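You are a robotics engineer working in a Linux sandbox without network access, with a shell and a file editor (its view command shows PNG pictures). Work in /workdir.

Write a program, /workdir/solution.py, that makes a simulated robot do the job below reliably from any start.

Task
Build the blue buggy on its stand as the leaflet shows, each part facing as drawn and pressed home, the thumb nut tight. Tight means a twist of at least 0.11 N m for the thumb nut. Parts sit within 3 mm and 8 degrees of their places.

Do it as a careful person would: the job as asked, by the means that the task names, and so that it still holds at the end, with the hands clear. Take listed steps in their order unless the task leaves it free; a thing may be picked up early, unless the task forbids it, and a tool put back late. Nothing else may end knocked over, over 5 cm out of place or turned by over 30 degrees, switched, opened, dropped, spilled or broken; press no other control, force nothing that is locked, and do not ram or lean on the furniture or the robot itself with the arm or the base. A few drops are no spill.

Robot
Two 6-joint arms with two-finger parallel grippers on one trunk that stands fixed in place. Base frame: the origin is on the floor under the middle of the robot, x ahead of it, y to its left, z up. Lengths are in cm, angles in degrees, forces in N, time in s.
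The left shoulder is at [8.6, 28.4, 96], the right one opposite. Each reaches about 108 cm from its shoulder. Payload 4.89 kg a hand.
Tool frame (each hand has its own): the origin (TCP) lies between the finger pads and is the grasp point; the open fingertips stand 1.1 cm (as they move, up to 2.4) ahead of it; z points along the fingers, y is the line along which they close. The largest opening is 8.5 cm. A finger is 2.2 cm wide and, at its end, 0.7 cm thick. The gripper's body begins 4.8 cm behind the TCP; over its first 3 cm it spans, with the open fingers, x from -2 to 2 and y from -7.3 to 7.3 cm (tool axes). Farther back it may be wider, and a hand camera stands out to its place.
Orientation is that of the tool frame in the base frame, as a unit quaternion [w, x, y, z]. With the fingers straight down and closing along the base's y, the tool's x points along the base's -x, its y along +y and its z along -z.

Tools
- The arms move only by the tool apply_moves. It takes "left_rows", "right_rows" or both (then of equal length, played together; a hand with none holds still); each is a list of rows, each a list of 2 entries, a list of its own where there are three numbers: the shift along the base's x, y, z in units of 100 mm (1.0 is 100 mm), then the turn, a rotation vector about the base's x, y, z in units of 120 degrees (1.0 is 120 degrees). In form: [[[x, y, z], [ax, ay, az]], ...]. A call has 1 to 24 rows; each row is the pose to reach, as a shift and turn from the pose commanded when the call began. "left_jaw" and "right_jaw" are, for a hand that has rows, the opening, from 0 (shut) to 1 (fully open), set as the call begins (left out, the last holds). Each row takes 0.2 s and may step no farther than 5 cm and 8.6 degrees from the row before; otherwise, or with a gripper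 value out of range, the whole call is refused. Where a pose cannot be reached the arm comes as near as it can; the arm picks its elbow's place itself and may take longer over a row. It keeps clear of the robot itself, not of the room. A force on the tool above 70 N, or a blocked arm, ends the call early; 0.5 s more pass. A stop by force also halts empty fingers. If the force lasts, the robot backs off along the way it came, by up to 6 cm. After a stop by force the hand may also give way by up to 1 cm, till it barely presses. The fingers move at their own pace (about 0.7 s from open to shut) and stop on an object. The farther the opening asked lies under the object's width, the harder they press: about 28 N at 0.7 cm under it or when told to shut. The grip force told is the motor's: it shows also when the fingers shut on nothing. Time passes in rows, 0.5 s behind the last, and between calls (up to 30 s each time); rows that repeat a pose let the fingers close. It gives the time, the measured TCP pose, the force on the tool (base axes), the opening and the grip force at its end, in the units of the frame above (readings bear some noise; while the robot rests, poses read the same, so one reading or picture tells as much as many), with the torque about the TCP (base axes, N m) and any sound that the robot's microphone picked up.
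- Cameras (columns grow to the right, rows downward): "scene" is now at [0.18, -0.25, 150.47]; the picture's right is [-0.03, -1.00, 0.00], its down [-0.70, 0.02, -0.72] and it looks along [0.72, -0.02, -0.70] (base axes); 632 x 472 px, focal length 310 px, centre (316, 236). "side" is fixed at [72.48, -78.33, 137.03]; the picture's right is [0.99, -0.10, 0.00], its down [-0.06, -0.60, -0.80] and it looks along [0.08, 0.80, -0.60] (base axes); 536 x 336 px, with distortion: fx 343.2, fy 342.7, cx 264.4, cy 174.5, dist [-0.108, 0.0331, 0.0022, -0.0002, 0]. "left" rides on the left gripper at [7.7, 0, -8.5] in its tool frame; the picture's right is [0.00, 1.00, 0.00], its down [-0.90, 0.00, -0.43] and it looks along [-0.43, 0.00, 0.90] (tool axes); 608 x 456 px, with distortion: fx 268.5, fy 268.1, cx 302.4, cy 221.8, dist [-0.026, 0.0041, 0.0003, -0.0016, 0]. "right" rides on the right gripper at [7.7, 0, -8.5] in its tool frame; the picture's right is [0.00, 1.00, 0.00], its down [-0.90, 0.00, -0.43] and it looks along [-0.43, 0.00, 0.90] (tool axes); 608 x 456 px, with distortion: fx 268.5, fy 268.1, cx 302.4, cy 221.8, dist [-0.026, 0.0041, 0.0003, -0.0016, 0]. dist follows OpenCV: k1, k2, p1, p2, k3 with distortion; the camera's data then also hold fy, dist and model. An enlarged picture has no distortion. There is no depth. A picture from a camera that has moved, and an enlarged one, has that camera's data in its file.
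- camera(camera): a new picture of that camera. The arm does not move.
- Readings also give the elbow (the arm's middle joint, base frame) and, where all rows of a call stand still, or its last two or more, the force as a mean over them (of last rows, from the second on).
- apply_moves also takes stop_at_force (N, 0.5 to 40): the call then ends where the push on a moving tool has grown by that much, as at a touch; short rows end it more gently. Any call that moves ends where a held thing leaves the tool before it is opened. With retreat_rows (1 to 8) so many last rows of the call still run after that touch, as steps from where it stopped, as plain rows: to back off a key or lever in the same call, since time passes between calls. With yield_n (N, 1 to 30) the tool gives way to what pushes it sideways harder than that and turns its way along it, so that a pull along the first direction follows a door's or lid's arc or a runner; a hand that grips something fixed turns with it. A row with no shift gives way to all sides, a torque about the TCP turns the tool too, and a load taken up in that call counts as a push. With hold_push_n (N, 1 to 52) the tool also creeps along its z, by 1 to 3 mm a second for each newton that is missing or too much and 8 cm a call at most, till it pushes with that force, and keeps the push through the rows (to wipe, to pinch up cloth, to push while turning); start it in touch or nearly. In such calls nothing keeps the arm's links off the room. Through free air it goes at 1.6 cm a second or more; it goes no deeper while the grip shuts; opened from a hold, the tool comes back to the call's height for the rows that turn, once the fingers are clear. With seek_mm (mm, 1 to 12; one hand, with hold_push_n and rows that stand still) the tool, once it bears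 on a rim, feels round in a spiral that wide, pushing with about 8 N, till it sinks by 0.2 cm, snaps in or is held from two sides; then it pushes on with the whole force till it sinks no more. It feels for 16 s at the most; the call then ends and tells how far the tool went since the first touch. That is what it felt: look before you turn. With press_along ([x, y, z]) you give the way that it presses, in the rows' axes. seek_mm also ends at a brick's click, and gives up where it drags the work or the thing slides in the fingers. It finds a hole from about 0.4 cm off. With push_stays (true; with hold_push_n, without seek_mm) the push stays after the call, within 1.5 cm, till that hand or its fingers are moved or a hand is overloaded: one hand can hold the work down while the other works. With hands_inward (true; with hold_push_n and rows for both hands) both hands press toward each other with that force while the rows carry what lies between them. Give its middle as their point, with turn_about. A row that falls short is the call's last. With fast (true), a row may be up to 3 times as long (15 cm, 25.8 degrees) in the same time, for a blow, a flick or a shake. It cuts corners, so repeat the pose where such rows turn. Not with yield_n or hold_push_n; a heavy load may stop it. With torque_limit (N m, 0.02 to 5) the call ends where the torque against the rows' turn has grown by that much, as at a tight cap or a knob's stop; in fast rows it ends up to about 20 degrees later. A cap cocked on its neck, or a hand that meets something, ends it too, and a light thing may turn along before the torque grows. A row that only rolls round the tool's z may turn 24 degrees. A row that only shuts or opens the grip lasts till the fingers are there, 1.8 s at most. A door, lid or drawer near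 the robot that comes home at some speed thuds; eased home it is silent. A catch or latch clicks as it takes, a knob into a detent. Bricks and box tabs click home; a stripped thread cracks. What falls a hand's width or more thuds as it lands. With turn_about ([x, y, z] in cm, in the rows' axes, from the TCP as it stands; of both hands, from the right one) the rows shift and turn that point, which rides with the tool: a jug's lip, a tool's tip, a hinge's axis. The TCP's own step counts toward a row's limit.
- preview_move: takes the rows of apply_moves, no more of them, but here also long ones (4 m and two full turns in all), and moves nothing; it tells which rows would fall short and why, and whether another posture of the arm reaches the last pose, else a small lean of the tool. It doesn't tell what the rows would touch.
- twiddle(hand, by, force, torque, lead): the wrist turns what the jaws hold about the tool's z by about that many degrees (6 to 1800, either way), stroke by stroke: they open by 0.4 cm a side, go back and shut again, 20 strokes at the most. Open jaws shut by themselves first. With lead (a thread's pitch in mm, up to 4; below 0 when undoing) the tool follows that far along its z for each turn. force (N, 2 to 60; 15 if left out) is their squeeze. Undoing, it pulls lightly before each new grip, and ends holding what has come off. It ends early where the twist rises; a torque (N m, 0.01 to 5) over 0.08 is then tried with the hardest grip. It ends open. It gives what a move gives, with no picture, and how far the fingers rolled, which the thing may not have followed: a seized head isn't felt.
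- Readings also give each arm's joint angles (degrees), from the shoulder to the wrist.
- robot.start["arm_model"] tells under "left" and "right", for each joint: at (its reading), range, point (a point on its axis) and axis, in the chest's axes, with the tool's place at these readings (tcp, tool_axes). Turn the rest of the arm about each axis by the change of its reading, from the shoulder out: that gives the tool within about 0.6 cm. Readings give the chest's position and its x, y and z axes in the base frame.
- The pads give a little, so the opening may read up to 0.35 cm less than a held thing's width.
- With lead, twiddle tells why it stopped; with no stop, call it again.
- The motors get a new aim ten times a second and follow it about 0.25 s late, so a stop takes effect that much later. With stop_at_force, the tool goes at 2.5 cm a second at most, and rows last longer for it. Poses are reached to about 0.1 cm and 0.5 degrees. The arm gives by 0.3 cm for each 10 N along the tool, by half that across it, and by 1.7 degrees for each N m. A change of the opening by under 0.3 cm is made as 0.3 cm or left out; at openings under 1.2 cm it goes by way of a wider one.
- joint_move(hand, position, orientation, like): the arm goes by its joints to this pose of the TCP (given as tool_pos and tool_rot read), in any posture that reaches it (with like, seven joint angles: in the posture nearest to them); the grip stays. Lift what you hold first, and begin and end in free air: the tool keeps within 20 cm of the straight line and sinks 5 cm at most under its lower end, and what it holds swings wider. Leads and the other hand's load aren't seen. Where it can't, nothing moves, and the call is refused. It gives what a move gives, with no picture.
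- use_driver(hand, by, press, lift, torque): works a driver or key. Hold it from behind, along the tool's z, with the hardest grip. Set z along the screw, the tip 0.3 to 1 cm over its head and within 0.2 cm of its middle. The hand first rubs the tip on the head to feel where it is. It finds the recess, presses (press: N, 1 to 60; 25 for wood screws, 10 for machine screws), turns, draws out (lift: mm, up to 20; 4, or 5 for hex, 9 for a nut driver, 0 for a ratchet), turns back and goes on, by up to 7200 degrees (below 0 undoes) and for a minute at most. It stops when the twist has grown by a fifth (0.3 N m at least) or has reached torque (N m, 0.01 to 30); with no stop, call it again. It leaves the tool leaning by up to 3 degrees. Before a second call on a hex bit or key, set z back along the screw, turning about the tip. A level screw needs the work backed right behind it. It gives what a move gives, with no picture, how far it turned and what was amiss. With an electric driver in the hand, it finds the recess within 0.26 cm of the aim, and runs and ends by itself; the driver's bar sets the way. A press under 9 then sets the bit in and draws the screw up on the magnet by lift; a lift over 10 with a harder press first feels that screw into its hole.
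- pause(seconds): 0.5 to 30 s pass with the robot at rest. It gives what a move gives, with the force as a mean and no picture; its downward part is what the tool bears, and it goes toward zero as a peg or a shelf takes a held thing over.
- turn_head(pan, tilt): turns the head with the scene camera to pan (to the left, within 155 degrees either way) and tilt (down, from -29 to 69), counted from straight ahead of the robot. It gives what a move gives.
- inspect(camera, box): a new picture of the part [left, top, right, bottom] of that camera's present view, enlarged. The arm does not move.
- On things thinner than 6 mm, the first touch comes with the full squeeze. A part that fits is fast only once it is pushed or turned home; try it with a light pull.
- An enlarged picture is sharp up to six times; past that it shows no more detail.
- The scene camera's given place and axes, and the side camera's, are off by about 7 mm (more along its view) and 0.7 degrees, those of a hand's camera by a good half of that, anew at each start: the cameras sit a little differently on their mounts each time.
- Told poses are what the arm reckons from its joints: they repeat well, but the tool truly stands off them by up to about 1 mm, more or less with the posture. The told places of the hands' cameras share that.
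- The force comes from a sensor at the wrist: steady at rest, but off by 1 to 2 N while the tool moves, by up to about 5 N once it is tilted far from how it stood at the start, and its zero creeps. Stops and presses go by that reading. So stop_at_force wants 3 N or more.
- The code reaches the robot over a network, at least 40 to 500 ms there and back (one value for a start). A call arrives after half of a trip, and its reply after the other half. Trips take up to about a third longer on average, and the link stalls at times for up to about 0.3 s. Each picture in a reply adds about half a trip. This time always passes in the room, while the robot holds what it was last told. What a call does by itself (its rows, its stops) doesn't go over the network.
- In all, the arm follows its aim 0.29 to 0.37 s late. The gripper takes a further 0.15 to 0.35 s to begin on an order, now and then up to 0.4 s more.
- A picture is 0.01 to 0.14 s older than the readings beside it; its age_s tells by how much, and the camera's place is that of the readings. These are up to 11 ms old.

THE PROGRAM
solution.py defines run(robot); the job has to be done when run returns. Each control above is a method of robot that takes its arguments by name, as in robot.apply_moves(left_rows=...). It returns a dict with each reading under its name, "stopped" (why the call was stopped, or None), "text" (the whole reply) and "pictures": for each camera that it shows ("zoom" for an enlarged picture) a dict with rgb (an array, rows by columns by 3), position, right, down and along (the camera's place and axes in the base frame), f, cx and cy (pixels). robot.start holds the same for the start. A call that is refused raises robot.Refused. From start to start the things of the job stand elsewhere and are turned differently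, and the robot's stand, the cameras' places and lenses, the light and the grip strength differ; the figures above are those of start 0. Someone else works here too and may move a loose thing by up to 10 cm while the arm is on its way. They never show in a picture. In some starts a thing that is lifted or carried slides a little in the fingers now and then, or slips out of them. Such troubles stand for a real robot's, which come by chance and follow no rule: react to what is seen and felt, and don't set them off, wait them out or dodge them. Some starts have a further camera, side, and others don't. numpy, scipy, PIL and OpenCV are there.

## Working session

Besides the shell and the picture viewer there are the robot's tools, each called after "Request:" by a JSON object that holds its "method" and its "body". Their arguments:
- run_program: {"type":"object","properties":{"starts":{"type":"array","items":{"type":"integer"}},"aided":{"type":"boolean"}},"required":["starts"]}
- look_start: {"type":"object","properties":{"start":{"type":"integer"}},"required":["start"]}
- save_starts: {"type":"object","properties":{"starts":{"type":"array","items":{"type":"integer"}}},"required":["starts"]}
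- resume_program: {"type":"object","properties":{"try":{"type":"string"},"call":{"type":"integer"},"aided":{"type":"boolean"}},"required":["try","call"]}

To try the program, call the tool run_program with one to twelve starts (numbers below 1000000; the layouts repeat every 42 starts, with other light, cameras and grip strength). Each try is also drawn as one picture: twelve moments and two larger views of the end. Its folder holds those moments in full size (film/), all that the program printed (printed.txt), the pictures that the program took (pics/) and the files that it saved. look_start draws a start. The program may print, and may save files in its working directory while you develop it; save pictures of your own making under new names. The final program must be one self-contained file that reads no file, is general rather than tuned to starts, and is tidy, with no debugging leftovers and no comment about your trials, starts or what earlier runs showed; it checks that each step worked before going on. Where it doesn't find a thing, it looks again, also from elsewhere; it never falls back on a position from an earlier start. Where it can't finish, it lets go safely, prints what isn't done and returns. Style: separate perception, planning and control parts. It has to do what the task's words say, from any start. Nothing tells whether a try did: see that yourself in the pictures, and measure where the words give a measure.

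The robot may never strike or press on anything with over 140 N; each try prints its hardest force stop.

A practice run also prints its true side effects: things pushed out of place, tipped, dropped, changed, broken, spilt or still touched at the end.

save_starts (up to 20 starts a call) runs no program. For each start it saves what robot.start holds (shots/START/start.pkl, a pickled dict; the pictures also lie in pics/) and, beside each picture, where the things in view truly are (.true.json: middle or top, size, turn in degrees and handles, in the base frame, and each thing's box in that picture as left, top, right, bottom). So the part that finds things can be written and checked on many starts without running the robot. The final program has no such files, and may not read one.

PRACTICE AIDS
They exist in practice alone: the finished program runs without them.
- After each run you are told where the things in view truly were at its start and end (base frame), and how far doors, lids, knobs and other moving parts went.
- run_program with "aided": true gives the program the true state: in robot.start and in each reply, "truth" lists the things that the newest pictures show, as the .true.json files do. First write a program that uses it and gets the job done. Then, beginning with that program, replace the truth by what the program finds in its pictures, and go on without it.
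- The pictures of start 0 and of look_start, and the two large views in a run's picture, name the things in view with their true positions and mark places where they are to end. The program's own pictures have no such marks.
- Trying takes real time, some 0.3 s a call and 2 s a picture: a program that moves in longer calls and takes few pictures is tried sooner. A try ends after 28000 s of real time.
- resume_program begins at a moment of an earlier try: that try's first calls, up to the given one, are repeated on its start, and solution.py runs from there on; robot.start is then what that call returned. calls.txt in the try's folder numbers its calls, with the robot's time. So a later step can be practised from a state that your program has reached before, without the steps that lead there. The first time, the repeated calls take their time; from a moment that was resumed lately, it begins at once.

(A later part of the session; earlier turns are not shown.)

Request:
{"method": "run_program", "body": {"starts": [9,15,16,17,18,19,20,21,22,23,24,25]}}

```text
start 9: the program ran to its end; ended at 1503 s after 597 calls; force stops 0; side effects: none; picture: runs/020_start9/film.png
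truly, at the start (base frame, cm): gear motor middle [88.0, 35.3, 75.7], turned 165.0 degrees; gear motor middle [85.9, -15.9, 75.7], turned 1.0 degrees; motor clamp middle [72.8, 35.5, 75.8], turned -100.0 degrees; buggy wheel middle [86.4, 25.0, 77.4], turned -5.0 degrees; head lamp middle [90.4, 39.9, 75.0], turned -53.0 degrees; buggy wheel middle [86.0, -5.5, 77.4], turned 4.0 degrees; head lamp middle [91.7, -9.8, 74.9], turned 14.0 degrees; thumb nut middle [72.1, -1.2, 75.3], turned 91.0 degrees; orange battery pack middle [80.8, -0.5, 75.5], turned 32.0 degrees; kit controller middle [80.3, 35.8, 76.2], turned -100.0 degrees; driver shield middle [89.4, -22.1, 75.3], turned 172.0 degrees; distance sensor middle [77.9, 28.6, 75.7], turned -176.0 degrees; plug-in receiver middle [69.0, -23.7, 74.7], turned -177.0 degrees; power parts card middle [79.0, -10.0, 74.8], turned -90.0 degrees; chassis parts card middle [80.2, 30.6, 75.1], turned -100.0 degrees; buggy chassis middle [78.3, 10.0, 79.8], turned -90.0 degrees
truly, at the end (base frame, cm): gear motor middle [81.3, 14.3, 79.8], turned 100.0 degrees; gear motor middle [81.3, 5.6, 79.8], turned 79.0 degrees; motor clamp middle [82.3, 9.9, 81.3], turned -90.0 degrees; buggy wheel middle [83.4, 16.1, 79.8], turned 7.0 degrees; head lamp middle [69.8, 13.8, 80.3], turned -90.0 degrees; buggy wheel middle [83.4, 3.7, 79.8], turned 0.0 degrees; head lamp middle [69.8, 6.2, 80.3], turned -91.0 degrees; thumb nut middle [82.3, 9.9, 82.5], turned -109.0 degrees; orange battery pack middle [86.7, 9.9, 80.1], turned -90.0 degrees; kit controller middle [74.7, 10.1, 80.0], turned -90.0 degrees; driver shield middle [74.7, 10.0, 81.0], turned -91.0 degrees; distance sensor middle [69.4, 10.0, 80.4], turned -90.0 degrees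; plug-in receiver middle [78.9, 10.0, 80.4], turned -90.0 degrees
[597] The buggy is built.
calls 597 pictures 162 real 2508

start 15: the program ran to its end; ended at 1469 s after 645 calls; force stops 0; side effects: none; picture: runs/020_start15/film.png
truly, at the start (base frame, cm): gear motor middle [85.9, 20.3, 75.7], turned 172.0 degrees; gear motor middle [85.9, -30.9, 75.7], turned 1.0 degrees; motor clamp middle [70.7, 18.6, 75.8], turned -93.0 degrees; buggy wheel middle [85.6, 9.9, 77.4], turned 2.0 degrees; head lamp middle [66.4, 22.3, 74.9], turned -151.0 degrees; buggy wheel middle [86.0, -20.5, 77.4], turned 4.0 degrees; head lamp middle [66.3, -23.5, 75.4], turned -106.0 degrees; thumb nut middle [89.9, -15.5, 75.3], turned 39.0 degrees; orange battery pack middle [77.4, -16.7, 75.5], turned -117.0 degrees; kit controller middle [78.2, 19.8, 76.2], turned -93.0 degrees; driver shield middle [77.2, -36.1, 75.3], turned 0.0 degrees; distance sensor middle [77.3, 10.2, 76.6], turned -93.0 degrees; plug-in receiver middle [69.5, -37.7, 74.7], turned -166.0 degrees; chassis parts card middle [78.8, 14.7, 75.1], turned -93.0 degrees; power parts card middle [79.0, -25.0, 74.8], turned -90.0 degrees; buggy chassis middle [78.3, -5.0, 79.8], turned -90.0 degrees
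truly, at the end (base frame, cm): gear motor middle [81.3, -0.7, 79.8], turned 101.0 degrees; gear motor middle [81.3, -9.4, 79.8], turned 80.0 degrees; motor clamp middle [82.3, -5.1, 81.3], turned -90.0 degrees; buggy wheel middle [83.4, 1.2, 79.8], turned -180.0 degrees; head lamp middle [69.8, -1.3, 80.3], turned -89.0 degrees; buggy wheel middle [83.4, -11.2, 79.8], turned 173.0 degrees; head lamp middle [69.8, -8.9, 80.3], turned -90.0 degrees; thumb nut middle [82.3, -5.0, 82.5], turned -144.0 degrees; orange battery pack middle [86.7, -5.0, 80.1], turned -90.0 degrees; kit controller middle [74.7, -5.0, 80.0], turned -90.0 degrees; driver shield middle [74.7, -5.1, 81.0], turned -90.0 degrees; distance sensor middle [69.4, -5.1, 80.4], turned -89.0 degrees; plug-in receiver middle [78.9, -5.0, 80.4], turned -90.0 degrees
[526] right lamp: the fingers can't get at it
[645] The buggy is built.
calls 645 pictures 176 real 2509

start 16: the program ran to its end; ended at 1740 s after 779 calls; force stops 0; side effects: none; picture: runs/020_start16/film.png
truly, at the start (base frame, cm): gear motor middle [86.3, 20.0, 75.7], turned 176.0 degrees; gear motor middle [84.7, -31.0, 75.7], turned 12.0 degrees; motor clamp middle [71.3, 17.5, 75.8], turned -89.0 degrees; buggy wheel middle [86.5, 9.6, 77.4], turned 5.0 degrees; head lamp middle [67.4, 5.3, 75.0], turned 172.0 degrees; buggy wheel middle [83.4, -20.6, 77.4], turned 12.0 degrees; head lamp middle [84.2, -16.9, 75.3], turned -77.0 degrees; thumb nut middle [70.3, -22.6, 75.3], turned -177.0 degrees; orange battery pack middle [87.1, -24.5, 75.5], turned -4.0 degrees; kit controller middle [78.6, 19.1, 76.2], turned -89.0 degrees; driver shield middle [96.1, -27.5, 75.1], turned -86.0 degrees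; distance sensor middle [76.3, 5.5, 75.3], turned -174.0 degrees; plug-in receiver middle [80.9, -27.1, 75.3], turned -72.0 degrees; chassis parts card middle [79.5, 14.1, 75.1], turned -89.0 degrees; power parts card middle [77.1, -26.1, 74.8], turned -82.0 degrees; buggy chassis middle [78.3, -5.0, 79.8], turned -90.0 degrees
truly, at the end (base frame, cm): gear motor middle [81.2, -0.7, 79.8], turned 100.0 degrees; gear motor middle [81.2, -9.4, 79.8], turned 79.0 degrees; motor clamp middle [82.2, -5.1, 81.3], turned -90.0 degrees; buggy wheel middle [83.3, 1.2, 79.8], turned 180.0 degrees; head lamp middle [69.8, -1.2, 80.3], turned -90.0 degrees; buggy wheel middle [83.3, -11.3, 79.8], turned 0.0 degrees; head lamp middle [84.2, -16.9, 75.3], turned -77.0 degrees; thumb nut middle [82.2, -5.1, 82.5], turned 140.0 degrees; orange battery pack middle [86.6, -5.1, 80.1], turned -90.0 degrees; kit controller middle [74.6, -4.9, 80.0], turned -90.0 degrees; driver shield middle [74.6, -5.0, 81.0], turned -90.0 degrees; distance sensor middle [69.4, -5.0, 80.4], turned -89.0 degrees; plug-in receiver middle [78.8, -5.0, 80.4], turned -90.0 degrees
[508] right lamp: it isn't where it was
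[518] right lamp: it isn't where it was
[528] right lamp: it isn't where it was
[537] right lamp: it isn't where it was
[547] right lamp: it isn't where it was
[556] right lamp: it isn't where it was
[566] right lamp: it isn't where it was
[576] right lamp: it isn't where it was
[585] right lamp: it isn't where it was
[585] GAVE UP the right lamp couldn't be put on
[617] left lamp: it sits badly in the fingers
[701] right lamp: it isn't where it was
[711] right lamp: it isn't where it was
[721] right lamp: it isn't where it was
[731] right lamp: it isn't where it was
[741] right lamp: it isn't where it was
[750] right lamp: it isn't where it was
[759] right lamp: it isn't where it was
[768] right lamp: it isn't where it was
[778] right lamp: it isn't where it was
[778] GAVE UP the right lamp couldn't be put on
[779] Not done: right lamp.
calls 779 pictures 228 real 2850

start 17: the program ran to its end; ended at 1669 s after 717 calls; force stops 0; side effects: none; picture: runs/020_start17/film.png
truly, at the start (base frame, cm): gear motor middle [84.4, 36.8, 75.7], turned -179.0 degrees; gear motor middle [85.9, -15.9, 75.7], turned 4.0 degrees; motor clamp middle [69.7, 33.0, 75.8], turned -84.0 degrees; buggy wheel middle [85.6, 26.5, 77.4], turned 10.0 degrees; head lamp middle [71.5, 40.5, 74.7], turned 6.0 degrees; buggy wheel middle [86.0, -5.5, 77.4], turned 4.0 degrees; head lamp middle [83.1, -11.0, 75.3], turned -96.0 degrees; thumb nut middle [66.0, 0.4, 74.7], turned 173.0 degrees; orange battery pack middle [76.5, -8.3, 75.5], turned -90.0 degrees; kit controller middle [76.9, 35.3, 76.2], turned -84.0 degrees; driver shield middle [95.1, -19.4, 75.1], turned -156.0 degrees; distance sensor middle [79.1, 22.8, 75.3], turned -142.0 degrees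; plug-in receiver middle [73.2, -14.7, 75.3], turned -136.0 degrees; chassis parts card middle [78.2, 30.3, 75.1], turned -84.0 degrees; power parts card middle [79.0, -10.0, 74.8], turned -90.0 degrees; buggy chassis middle [78.3, 10.0, 79.8], turned -90.0 degrees
truly, at the end (base frame, cm): gear motor middle [81.3, 14.3, 79.8], turned -92.0 degrees; gear motor middle [81.3, 5.6, 79.8], turned 82.0 degrees; motor clamp middle [82.3, 9.9, 81.3], turned -90.0 degrees; buggy wheel middle [83.4, 16.1, 79.8], turned -5.0 degrees; head lamp middle [69.8, 13.6, 80.3], turned -90.0 degrees; buggy wheel middle [83.5, 3.7, 79.8], turned 1.0 degrees; head lamp middle [69.8, 6.0, 80.3], turned -87.0 degrees; thumb nut middle [82.3, 9.9, 82.4], turned 135.0 degrees; orange battery pack middle [86.7, 9.9, 80.1], turned -90.0 degrees; kit controller middle [74.7, 10.0, 80.0], turned -90.0 degrees; driver shield middle [74.7, 9.9, 81.0], turned -90.0 degrees; distance sensor middle [69.4, 9.8, 80.4], turned -89.0 degrees; plug-in receiver middle [78.9, 9.9, 80.4], turned -89.0 degrees; chassis parts card middle [78.2, 30.3, 75.1], turned -84.0 degrees
[717] The buggy is built.
calls 717 pictures 195 real 2784

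start 18: the program ran to its end; ended at 1528 s after 590 calls; force stops 0; side effects: none; picture: runs/020_start18/film.png
truly, at the start (base frame, cm): gear motor middle [87.0, 26.9, 75.7], turned 172.0 degrees; gear motor middle [85.9, -25.9, 75.7], turned 5.0 degrees; motor clamp middle [71.8, 25.2, 75.8], turned -93.0 degrees; buggy wheel middle [86.6, 16.5, 77.4], turned 2.0 degrees; head lamp middle [89.8, 20.6, 75.3], turned 42.0 degrees; buggy wheel middle [86.0, -15.5, 77.4], turned 5.0 degrees; head lamp middle [91.7, -20.4, 74.7], turned 131.0 degrees; thumb nut middle [66.3, -10.4, 74.7], turned 164.0 degrees; orange battery pack middle [75.2, -18.4, 75.5], turned -90.0 degrees; kit controller middle [79.3, 26.5, 76.2], turned -93.0 degrees; driver shield middle [66.2, -28.0, 75.4], turned 0.0 degrees; distance sensor middle [84.6, 9.7, 74.8], turned -170.0 degrees; plug-in receiver middle [90.9, -32.7, 74.7], turned -132.0 degrees; power parts card middle [79.0, -20.0, 74.8], turned -90.0 degrees; buggy chassis middle [78.3, 0.0, 79.8], turned -90.0 degrees; chassis parts card middle [79.8, 21.3, 75.1], turned -93.0 degrees
truly, at the end (base frame, cm): gear motor middle [81.3, 4.3, 79.8], turned 100.0 degrees; gear motor middle [81.3, -4.4, 79.8], turned 80.0 degrees; motor clamp middle [82.3, 0.0, 81.3], turned 90.0 degrees; buggy wheel middle [83.4, 6.2, 79.8], turned -180.0 degrees; head lamp middle [69.9, 3.7, 80.3], turned -90.0 degrees; buggy wheel middle [83.4, -6.3, 79.8], turned 0.0 degrees; head lamp middle [69.9, -3.9, 80.3], turned -89.0 degrees; thumb nut middle [82.3, 0.0, 82.5], turned -40.0 degrees; orange battery pack middle [86.7, 0.0, 80.1], turned -90.0 degrees; kit controller middle [74.7, 0.0, 80.0], turned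 -90.0 degrees; driver shield middle [74.7, 0.0, 81.0], turned -90.0 degrees; distance sensor middle [69.5, -0.1, 80.4], turned -90.0 degrees; plug-in receiver middle [78.9, 0.0, 80.4], turned -90.0 degrees
[398] receiver: the fingers shut on something of another width
[590] The buggy is built.
calls 590 pictures 162 real 2494

start 19: the program ran to its end; ended at 1462 s after 624 calls; force stops 0; side effects: none; picture: runs/020_start19/film.png
truly, at the start (base frame, cm): gear motor middle [87.7, 25.9, 75.7], turned 166.0 degrees; gear motor middle [87.9, -27.0, 75.7], turned -1.0 degrees; motor clamp middle [72.4, 25.7, 75.8], turned -98.0 degrees; buggy wheel middle [86.3, 15.6, 77.4], turned -4.0 degrees; head lamp middle [93.0, 15.3, 74.7], turned -16.0 degrees; buggy wheel middle [89.0, -16.7, 77.4], turned -1.0 degrees; head lamp middle [76.4, -8.8, 74.7], turned 9.0 degrees; thumb nut middle [77.5, -13.7, 75.3], turned -90.0 degrees; orange battery pack middle [81.4, -20.5, 75.5], turned 158.0 degrees; kit controller middle [80.0, 26.2, 76.2], turned -98.0 degrees; driver shield middle [87.5, -32.5, 75.3], turned -169.0 degrees; distance sensor middle [77.9, 14.4, 75.7], turned 28.0 degrees; plug-in receiver middle [77.3, -32.0, 74.7], turned 125.0 degrees; chassis parts card middle [80.0, 21.1, 75.1], turned -98.0 degrees; buggy chassis middle [78.3, 0.0, 79.8], turned -90.0 degrees
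truly, at the end (base frame, cm): gear motor middle [81.3, 4.3, 79.8], turned 100.0 degrees; gear motor middle [81.3, -4.5, 79.8], turned 80.0 degrees; motor clamp middle [82.3, -0.1, 81.3], turned -90.0 degrees; buggy wheel middle [83.4, 6.1, 79.8], turned 180.0 degrees; head lamp middle [69.9, 3.7, 80.3], turned -90.0 degrees; buggy wheel middle [83.4, -6.3, 79.8], turned 2.0 degrees; head lamp middle [69.8, -3.9, 80.3], turned -89.0 degrees; thumb nut middle [82.3, -0.1, 82.5], turned 125.0 degrees; orange battery pack middle [86.7, -0.1, 80.1], turned -90.0 degrees; kit controller middle [74.7, 0.0, 80.0], turned -90.0 degrees; driver shield middle [74.7, -0.1, 81.0], turned -90.0 degrees; distance sensor middle [69.4, 0.0, 80.4], turned -90.0 degrees; plug-in receiver middle [78.9, 0.0, 80.4], turned -90.0 degrees
[490] right lamp: the fingers can't get at it
[624] The buggy is built.
calls 624 pictures 171 real 2550

start 20: the program ran to its end; ended at 308 s after 155 calls; force stops 0; side effects: none; picture: runs/020_start20/film.png
truly, at the start (base frame, cm): gear motor middle [86.3, 19.8, 75.7], turned 177.0 degrees; gear motor middle [85.9, -30.9, 75.7], turned 2.0 degrees; motor clamp middle [71.3, 16.9, 75.8], turned -88.0 degrees; buggy wheel middle [86.8, 9.5, 77.4], turned 7.0 degrees; head lamp middle [66.7, 4.8, 74.7], turned -72.0 degrees; buggy wheel middle [86.0, -20.5, 77.4], turned 4.0 degrees; head lamp middle [77.9, -13.7, 74.7], turned 155.0 degrees; thumb nut middle [67.8, -24.0, 75.3], turned 138.0 degrees; orange battery pack middle [68.3, -17.6, 75.5], turned 85.0 degrees; kit controller middle [78.6, 18.8, 76.2], turned -88.0 degrees; driver shield middle [77.5, -37.7, 75.1], turned -117.0 degrees; distance sensor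 middle [78.5, 9.2, 76.6], turned -88.0 degrees; plug-in receiver middle [67.0, -37.5, 74.7], turned -130.0 degrees; chassis parts card middle [79.6, 13.7, 75.1], turned -88.0 degrees; power parts card middle [79.0, -25.0, 74.8], turned -90.0 degrees; buggy chassis middle [78.3, -5.0, 79.8], turned -90.0 degrees
truly, at the end (base frame, cm): gear motor middle [86.3, 19.8, 75.7], turned 177.0 degrees; gear motor middle [85.9, -30.9, 75.7], turned 2.0 degrees; motor clamp middle [71.3, 16.9, 75.8], turned -88.0 degrees; buggy wheel middle [86.8, 9.5, 77.4], turned 7.0 degrees; head lamp middle [66.7, 4.8, 74.7], turned -72.0 degrees; buggy wheel middle [86.0, -20.5, 77.4], turned 4.0 degrees; head lamp middle [77.9, -13.7, 74.7], turned 155.0 degrees; thumb nut middle [67.8, -24.0, 75.3], turned 138.0 degrees; orange battery pack middle [68.3, -17.6, 75.5], turned 85.0 degrees; kit controller middle [78.6, 18.8, 76.2], turned -88.0 degrees; driver shield middle [77.5, -37.7, 75.1], turned -117.0 degrees; distance sensor middle [78.5, 9.2, 76.6], turned -88.0 degrees; plug-in receiver middle [67.0, -37.5, 74.7], turned -130.0 degrees
[154] Stopped: the right lamp isn't to be found.
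[155] Not done: right motor, left motor, motor clamp, thumb nut, right wheel, left wheel, controller, driver shield, battery pack, receiver, distance sensor, right lamp, left lamp.
calls 155 pictures 62 real 799

start 21: the program ran to its end; ended at 1519 s after 628 calls; force stops 0; side effects: none; picture: runs/020_start21/film.png
truly, at the start (base frame, cm): gear motor middle [87.2, 25.7, 75.7], turned 165.0 degrees; gear motor middle [85.9, -25.9, 75.7], turned 5.0 degrees; motor clamp middle [71.9, 26.0, 75.8], turned -100.0 degrees; buggy wheel middle [85.4, 15.4, 77.4], turned -6.0 degrees; head lamp middle [86.0, 32.5, 74.7], turned 145.0 degrees; buggy wheel middle [86.0, -15.5, 77.4], turned 4.0 degrees; head lamp middle [66.4, -14.9, 74.8], turned -178.0 degrees; thumb nut middle [77.7, -13.3, 75.3], turned -40.0 degrees; orange battery pack middle [86.9, -20.2, 75.5], turned -169.0 degrees; kit controller middle [79.5, 26.3, 76.2], turned -100.0 degrees; driver shield middle [66.1, -32.1, 75.1], turned -90.0 degrees; distance sensor middle [77.5, 14.0, 75.5], turned 47.0 degrees; plug-in receiver middle [91.4, -33.0, 74.7], turned -173.0 degrees; power parts card middle [79.0, -20.0, 74.8], turned -90.0 degrees; buggy chassis middle [78.3, 0.0, 79.8], turned -90.0 degrees; build stand middle [79.0, 0.0, 76.5], turned -90.0 degrees
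truly, at the end (base frame, cm): gear motor middle [81.3, 4.4, 79.8], turned -92.0 degrees; gear motor middle [81.4, -4.4, 79.8], turned 82.0 degrees; motor clamp middle [82.3, 0.0, 81.3], turned -90.0 degrees; buggy wheel middle [83.4, 6.2, 79.8], turned -180.0 degrees; head lamp middle [69.8, 3.7, 80.3], turned -90.0 degrees; buggy wheel middle [83.5, -6.2, 79.8], turned 162.0 degrees; head lamp middle [69.9, -3.9, 80.3], turned -90.0 degrees; thumb nut middle [82.3, -0.1, 82.4], turned -77.0 degrees; orange battery pack middle [86.7, 0.0, 80.1], turned -90.0 degrees; kit controller middle [74.7, 0.0, 80.0], turned -90.0 degrees; driver shield middle [74.7, -0.1, 81.0], turned -89.0 degrees; distance sensor middle [69.5, -0.1, 80.4], turned -90.0 degrees; plug-in receiver middle [78.9, -0.1, 80.4], turned -90.0 degrees
[628] The buggy is built.
calls 628 pictures 170 real 2571

start 22: the program ran to its end; ended at 1924 s after 770 calls; force stops 0; side effects: none; picture: runs/020_start22/film.png
truly, at the start (base frame, cm): gear motor middle [90.9, 20.9, 75.7], turned 174.0 degrees; gear motor middle [90.9, -30.9, 75.7], turned 2.0 degrees; motor clamp middle [75.8, 18.5, 75.8], turned -90.0 degrees; buggy wheel middle [91.0, 10.5, 77.4], turned 5.0 degrees; head lamp middle [96.8, 20.1, 74.7], turned 89.0 degrees; buggy wheel middle [91.0, -20.5, 77.4], turned 4.0 degrees; head lamp middle [71.5, -16.7, 74.8], turned 153.0 degrees; thumb nut middle [84.9, -22.9, 75.3], turned -40.0 degrees; orange battery pack middle [90.8, -16.1, 75.5], turned 12.0 degrees; kit controller middle [83.2, 20.1, 76.2], turned -90.0 degrees; driver shield middle [83.2, -30.2, 76.1], turned -90.0 degrees; distance sensor middle [87.9, 4.2, 74.7], turned 11.0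 degrees; plug-in receiver middle [97.1, -37.4, 74.7], turned 140.0 degrees; chassis parts card middle [84.0, 15.0, 75.1], turned -90.0 degrees
truly, at the end (base frame, cm): gear motor middle [86.2, -0.7, 79.8], turned 103.0 degrees; gear motor middle [86.3, -9.4, 79.8], turned 81.0 degrees; motor clamp middle [87.2, -5.0, 81.3], turned 91.0 degrees; buggy wheel middle [88.2, 1.2, 79.8], turned -179.0 degrees; head lamp middle [74.8, -1.3, 80.3], turned -90.0 degrees; buggy wheel middle [88.4, -11.2, 79.8], turned 1.0 degrees; head lamp middle [74.8, -8.9, 80.3], turned -90.0 degrees; thumb nut middle [87.2, -5.0, 82.5], turned 144.0 degrees; orange battery pack middle [91.6, -5.0, 80.1], turned -90.0 degrees; kit controller middle [79.6, -5.0, 80.0], turned -90.0 degrees; driver shield middle [79.6, -5.1, 81.0], turned -90.0 degrees; distance sensor middle [96.0, 2.5, 74.7], turned -11.0 degrees; plug-in receiver middle [83.8, -5.0, 80.4], turned -89.0 degrees
[327] battery pack: it has slipped out of the fingers
[463] distance sensor: it isn't where it was
[472] distance sensor: it isn't where it was
[481] distance sensor: it isn't where it was
[491] distance sensor: it isn't where it was
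[500] distance sensor: it isn't where it was
[509] distance sensor: it isn't where it was
[518] distance sensor: it isn't where it was
[527] distance sensor: it isn't where it was
[536] distance sensor: it isn't where it was
[536] GAVE UP the distance sensor couldn't be put on
[571] left lamp: the fingers can't get at it
[580] left lamp: the fingers can't get at it
[590] left lamp: the fingers can't get at it
[599] left lamp: the fingers can't get at it
[671] distance sensor: the fingers can't get at it
[687] distance sensor: the fingers can't get at it
[701] distance sensor: the fingers can't get at it
[708] distance sensor: the fingers can't get at it
[720] distance sensor: the fingers can't get at it
[734] distance sensor: the fingers can't get at it
[744] distance sensor: the fingers can't get at it
[757] distance sensor: the fingers can't get at it
[763] distance sensor: the fingers can't get at it
[763] GAVE UP the distance sensor couldn't be put on
[770] Not done: distance sensor.
calls 770 pictures 204 real 2870

start 23: the program ran to its end; ended at 1449 s after 589 calls; force stops 0; side effects: none; picture: runs/020_start23/film.png
truly, at the start (base frame, cm): gear motor middle [86.0, 25.5, 75.7], turned 172.0 degrees; gear motor middle [85.9, -25.9, 75.7], turned 4.0 degrees; motor clamp middle [70.8, 23.8, 75.8], turned -93.0 degrees; buggy wheel middle [85.6, 15.1, 77.4], turned 2.0 degrees; head lamp middle [77.4, 32.6, 74.7], turned 151.0 degrees; buggy wheel middle [86.0, -15.5, 77.4], turned 4.0 degrees; head lamp middle [92.5, -15.9, 74.7], turned 5.0 degrees; thumb nut middle [88.8, -11.6, 75.3], turned -96.0 degrees; orange battery pack middle [78.2, -18.6, 75.5], turned -17.0 degrees; kit controller middle [78.3, 25.1, 76.2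], turned -93.0 degrees; driver shield middle [71.9, -30.5, 75.3], turned 5.0 degrees; distance sensor middle [83.4, 11.4, 75.3], turned -176.0 degrees; plug-in receiver middle [80.9, -32.2, 74.7], turned 77.0 degrees; chassis parts card middle [78.9, 19.9, 75.1], turned -93.0 degrees; power parts card middle [79.0, -20.0, 74.8], turned -90.0 degrees; buggy chassis middle [78.3, 0.0, 79.8], turned -90.0 degrees
truly, at the end (base frame, cm): gear motor middle [81.2, 4.3, 79.8], turned 101.0 degrees; gear motor middle [81.3, -4.5, 79.8], turned 80.0 degrees; motor clamp middle [82.3, -0.1, 81.3], turned 90.0 degrees; buggy wheel middle [83.3, 6.1, 79.8], turned -180.0 degrees; head lamp middle [69.8, 3.7, 80.3], turned -90.0 degrees; buggy wheel middle [83.4, -6.3, 79.8], turned 0.0 degrees; head lamp middle [69.8, -3.9, 80.3], turned -90.0 degrees; thumb nut middle [82.3, -0.1, 82.5], turned -45.0 degrees; orange battery pack middle [86.7, -0.1, 80.1], turned -90.0 degrees; kit controller middle [74.7, 0.0, 80.0], turned -90.0 degrees; driver shield middle [74.7, -0.1, 81.0], turned -90.0 degrees; distance sensor middle [69.4, -0.1, 80.4], turned -89.0 degrees; plug-in receiver middle [78.9, -0.1, 80.4], turned -90.0 degrees
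[589] The buggy is built.
calls 589 pictures 161 real 2456

start 24: the program ran to its end; ended at 1588 s after 702 calls; force stops 0; side effects: none; picture: runs/020_start24/film.png
truly, at the start (base frame, cm): gear motor middle [87.1, 26.4, 75.7], turned 172.0 degrees; gear motor middle [85.9, -25.9, 75.7], turned 4.0 degrees; motor clamp middle [72.0, 24.7, 75.8], turned -93.0 degrees; buggy wheel middle [86.8, 16.1, 77.4], turned 2.0 degrees; head lamp middle [71.9, 10.2, 74.7], turned 142.0 degrees; buggy wheel middle [86.0, -15.5, 77.4], turned 4.0 degrees; head lamp middle [86.4, -21.1, 75.3], turned 123.0 degrees; thumb nut middle [73.9, -13.0, 75.3], turned -62.0 degrees; orange battery pack middle [66.5, -14.7, 75.4], turned 128.0 degrees; kit controller middle [79.4, 26.0, 76.2], turned -93.0 degrees; driver shield middle [77.5, -31.1, 75.3], turned -2.0 degrees; distance sensor middle [76.4, 18.1, 75.4], turned 68.0 degrees; plug-in receiver middle [72.8, -23.5, 75.3], turned 16.0 degrees; power parts card middle [79.0, -20.0, 74.8], turned -90.0 degrees; buggy chassis middle [78.3, 0.0, 79.8], turned -90.0 degrees; build stand middle [79.0, 0.0, 76.5], turned -90.0 degrees
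truly, at the end (base frame, cm): gear motor middle [81.3, 4.3, 79.8], turned 99.0 degrees; gear motor middle [81.3, -4.5, 79.8], turned 80.0 degrees; motor clamp middle [82.3, -0.1, 81.3], turned 90.0 degrees; buggy wheel middle [83.4, 6.1, 79.8], turned 179.0 degrees; head lamp middle [69.9, 3.8, 80.3], turned -91.0 degrees; buggy wheel middle [83.4, -6.3, 79.8], turned 177.0 degrees; head lamp middle [69.8, -3.9, 80.3], turned -91.0 degrees; thumb nut middle [82.3, -0.1, 82.5], turned -97.0 degrees; orange battery pack middle [86.7, -0.1, 80.1], turned -90.0 degrees; kit controller middle [74.7, 0.0, 80.0], turned -90.0 degrees; driver shield middle [74.7, -0.1, 81.0], turned -90.0 degrees; distance sensor middle [69.4, -0.1, 80.4], turned -90.0 degrees; plug-in receiver middle [78.9, 0.0, 80.4], turned -90.0 degrees
[359] battery pack: it has slipped out of the fingers
[458] receiver: it has slipped out of the fingers
[596] left lamp: the fingers can't get at it
[607] left lamp: the fingers can't get at it
[702] The buggy is built.
calls 702 pictures 185 real 2724

start 25: the program ran to its end; ended at 1442 s after 666 calls; force stops 0; side effects: none; picture: runs/020_start25/film.png
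truly, at the start (base frame, cm): gear motor middle [86.8, 26.9, 75.7], turned 174.0 degrees; gear motor middle [85.9, -25.9, 75.7], turned 2.0 degrees; motor clamp middle [71.6, 24.7, 75.8], turned -91.0 degrees; buggy wheel middle [86.7, 16.5, 77.4], turned 4.0 degrees; head lamp middle [87.1, 10.0, 74.9], turned 131.0 degrees; buggy wheel middle [86.0, -15.5, 77.4], turned 4.0 degrees; head lamp middle [65.7, -15.1, 74.7], turned -101.0 degrees; thumb nut middle [72.7, -13.5, 75.3], turned -53.0 degrees; orange battery pack middle [91.8, -11.2, 75.4], turned 20.0 degrees; kit controller middle [79.1, 26.2, 76.2], turned -91.0 degrees; driver shield middle [90.8, -32.3, 75.1], turned -74.0 degrees; distance sensor middle [78.9, 12.0, 75.3], turned 120.0 degrees; plug-in receiver middle [92.3, -25.1, 74.7], turned -117.0 degrees; power parts card middle [79.0, -20.0, 74.8], turned -90.0 degrees
truly, at the end (base frame, cm): gear motor middle [81.3, 4.3, 79.8], turned 100.0 degrees; gear motor middle [81.3, -4.4, 79.8], turned 79.0 degrees; motor clamp middle [82.3, -0.1, 81.3], turned 90.0 degrees; buggy wheel middle [83.4, 6.1, 79.8], turned 180.0 degrees; head lamp middle [69.9, 3.8, 80.3], turned -90.0 degrees; buggy wheel middle [83.4, -6.3, 79.8], turned 1.0 degrees; head lamp middle [69.8, -3.8, 80.3], turned -90.0 degrees; thumb nut middle [82.3, -0.1, 82.5], turned 107.0 degrees; orange battery pack middle [86.7, -0.1, 80.1], turned -91.0 degrees; kit controller middle [74.7, 0.1, 80.0], turned -90.0 degrees; driver shield middle [74.7, 0.0, 81.0], turned -90.0 degrees; distance sensor middle [69.4, 0.0, 80.4], turned -90.0 degrees; plug-in receiver middle [78.9, 0.0, 80.4], turned -90.0 degrees
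[666] The buggy is built.
calls 666 pictures 179 real 2543
```

```bash
cd /workdir; ls; wc -l src/*.py; ls runs | tail -30
```

```text
dev
pics
runs
shots
solution.py
src
start0
stats.py
v.png
v1.png
v2.png
v3.png
    17 src/00_head.py
   272 src/05_geometry.py
   393 src/10_kit.py
   197 src/20_views.py
   188 src/22_search.py
   314 src/24_world.py
   152 src/30_kinematics.py
   324 src/32_grasps.py
   101 src/34_routes.py
   233 src/40_control.py
   180 src/50_scout.py
   368 src/52_build.py
  2739 total
018_start0
018_start1
018_start11
018_start2
018_start3
018_start5
018_start7
018_start8
019_start10
019_start11
019_start12
019_start13
019_start14
019_start2
019_start4
019_start5
019_start6
019_start9
020_start15
020_start16
020_start17
020_start18
020_start19
020_start20
020_start21
020_start22
020_start23
020_start24
020_start25
020_start9
```

```bash
cd /workdir; cat src/50_scout.py
```

```text
# ======================================================================================
# The job
# ======================================================================================

class Scout:
    """Takes the cameras round to find the chassis, the cards and the parts."""

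    HEAD_ANGLES = ((0, 42), (20, 42), (-20, 42), (0, 55), (0, 30))
    CALIBRATION_OUTLOOKS = ((100, 15), (30, 35), (10, 0), (-50, 20))

    def __init__(self, link, world, arms):
        self.world, self.arms, self.head = world, arms, Head(link)

    def survey(self):
        world = self.world
        self.arms.park_both()
        front, fit = self._spot_chassis()
        world.set_up(levelled(fit.pose))
        world.edge = find_table_edge(front, world)
        sightings = [(front, fit)]
        for hand in self.arms.hands.values():
            sightings += self._calibration_round(hand)
        world.set_up(levelled(calibrate(sightings, world.chassis.pose)))
        world.edge = find_table_edge(front, world)
        overview = self._overlook()
        world.bare_places = find_bare_places(overview, world)
        for side, view in zip(SIDES, overview[:2]):
            overview += self._find_card(side, view)
        for side in reversed(SIDES):
            parts = [part for part in world.parts if part.slot.side == side]
            for part in sorted(parts, key=lambda p: (p.slot.holder is None, -p.shape.radius)):
                self.locate(part, overview)

    def _spot_chassis(self):
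        for angles in self.HEAD_ANGLES:
            wide = self.head.face(*angles)
            ahead = np.array([80, 0, self.world.level])
            learn_white([self.head.look(ahead, 30)])
            for near in spot_chassis(wide, self.world.level):
                view = self.head.look(near - 2 * Z, 22)
                fit = find_chassis(view, near, 4)
                if fit.good:
                    return view, fit
        raise Setback("the chassis isn't to be seen")

    def _calibration_round(self, hand):
        """Fits of the chassis in views from several sides."""
        target, views = apply(self.world.chassis.pose, -X), []
        for heading, lean in self.CALIBRATION_OUTLOOKS:
            tool = sighting_poses(hand.mount, target, 28, outlook(-SIDES[hand.side] * heading, lean))
            if np.isfinite(hand.arm.strain(hand.arm.solve(tool[None]))[0]):
                self.arms.travel(hand, tool, FULL_OPENING)
                views.append(hand.look(target, 11))
        learn_white(views)
        sightings = sight_chassis(views, self.world.chassis.pose[:3, 3])
        if len(sightings) < 2:
            raise Setback(f"the {hand.side} camera doesn't make out the chassis")
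        return sightings

    def _overlook(self):
        """The scene camera's views of the table to the right and to the left of the stand."""
        self.arms.park_both()
        middle = self.world.chassis.pose[:3, 3] - 3 * Z
        return [self.head.look(middle + 23 * sign * Y, 27) for sign in SIDES.values()]

    def _find_card(self, side, overview):
        """Finds a card and the holders on it; gives the hand camera's views of it."""
        world, card = self.world, self.world.cards[side]
        card.pose = find_card(overview, side, world).pose
        views = self.look_round(self.arms.hands[side], card, 2, 34, 17)
        fit = fit_card(views, card, world)
        if not fit.good:
            fit = max((find_card(view, side, world) for view in views), key=lambda f: f.score)
            card.pose = fit.pose
            fit = fit_card(views, card, world)
        card.pose = fit.pose
        for part in world.parts:
            if part.slot.side == side and part.slot.holder is not None:
                part.pose = card.pose @ part.slot.holder
        return views

    def nearest_hand(self, point):
        """The hand on that side of the robot; near the middle, the one that is already out."""
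        return max(self.arms.hands.values(), key=lambda hand: SIDES[hand.side] * point[1] +
                   24 * (apart(hand.pose, hand.parking)[0] > 1))

    def look_round(self, hand, thing, count, distance, half, earlier=()):
        """Pictures of a thing from several sides."""
        lookouts = Lookouts(hand.arm, hand.mount, Relief(self.world), thing,
                            self.world.things(thing), distance)
        if not len(lookouts.tools):
            raise Setback(f"the {hand.side} camera can't be brought there")
        views = list(earlier)
        for _ in range(count):
            tool = lookouts.best(hand.pose, [view.eye for view in views])
            self.arms.travel(hand, tool, FULL_OPENING)
            views.append(hand.look(thing.middle, half))
        return views

    def look_closely(self, part):
        """Measures a part's pose, if it lies about where it's believed to."""
        hand, half = self.nearest_hand(part.middle), max(part.shape.radius + 2, 4.5)
        views, part.unread = [], False
        for count in (2, 1):
            views = self.look_round(hand, part, count, 23, half, views)
            fit = find_near(views, part, self.world)
            part.pose = fit.pose
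            part.unread = not read_mark(views, part, self.world)
            if fit.score < 0.75 or fit.good and not part.unread:
                break
        if not fit.good or overlaps(part.shape, fit.pose, self.world.things(part)):
            part.pose = None
        return part.pose is not None

    def _sweep(self, side):
        """A hand camera's views of the table and the chassis on its side."""
        hand, views = self.arms.hands[side], []
        for x, y, heading in ((-8, 8, 60), (8, 8, 60), (12, 26, 20), (-8, 30, 0)):
            target = apply(self.world.chassis.pose, (x, SIDES[side] * y, -3))
            tool = sighting_poses(hand.mount, target, 33, outlook(-SIDES[side] * heading, 5))
            if np.isfinite(hand.arm.strain(hand.arm.solve(tool[None]))[0]):
                self.arms.travel(hand, tool, FULL_OPENING)
                views.append(hand.look(target, 18))
        return views

    def _look_about(self, where):
        """Wide views of the place where a part was last known to be."""
        spot = Thing(NUT.shape, where)
        return self.look_round(self.nearest_hand(spot.middle), spot, 2, 33, 16)

    def locate(self, part, overview=()):
        """Finds a loose part: where it's believed to be, else wherever its like shows."""
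        last, side, tried = part.pose, part.slot.side, []
        if last is not None and self.look_closely(part):
            return
        other = next(s for s in SIDES if s != side)
        for take_views in (lambda: overview, lambda: () if last is None else self._look_about(last),
                           self._overlook, partial(self._sweep, side), partial(self._sweep, other)):
            fits = find_loose(take_views(), part, self.world)
            fits.sort(key=lambda fit: -fit.score - 0.5 * (
                SIDES[side] * (fit.pose[1, 3] - self.world.chassis.pose[1, 3]) > 0))
            for fit in [f for f in fits if all(apart(f.pose, t)[0] > 1.5 for t in tried)][:3]:
                tried.append(fit.pose)
                part.pose = fit.pose
                if self.look_closely(part):
                    return
        raise Lost(f"the {part.slot.name} isn't to be found")

    def locate_chassis(self):
        chassis = self.world.chassis
        for hand in self.arms.hands.values():
            fit = track_chassis(self.look_round(hand, chassis, 2, 32, 18), self.world, 11)
            if fit.edges > 0.45:
                self.world.move_chassis(fit.pose)
                chassis.doubtful = False
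                return
        raise Lost("the chassis isn't to be found")

    def inspect(self, part):
        """Measures how a part that has been put into its slot sits there."""
        world = self.world
        views = self.look_round(self.nearest_hand(part.middle), part, 2, 23, part.shape.radius + 4)
        chassis = track_chassis(views, world, 2.5)
        if chassis.edges < 0.45:
            world.chassis.doubtful = True
            raise Setback("the chassis isn't where it was")
        goal = chassis.pose @ part.slot.place
        distance, degrees = apart(goal, world.goal(part))
        if distance > 0.25 or degrees > 1.5:
            world.move_chassis(chassis.pose)
        fit = max((judge(views, part.shape, start, 0.3, belief(start, 0.5, 8), world.things(part))
                   for start in (part.pose, part.kind.nearest_twin(goal, part.pose))),
                  key=lambda fit: fit.evidence)
        if not fit.confirmed:
            raise Setback("it doesn't show in its place")
        part.pose = fit.pose
        read_mark(views, part, world)
        return misfit(part, chassis.pose, part.pose)
```

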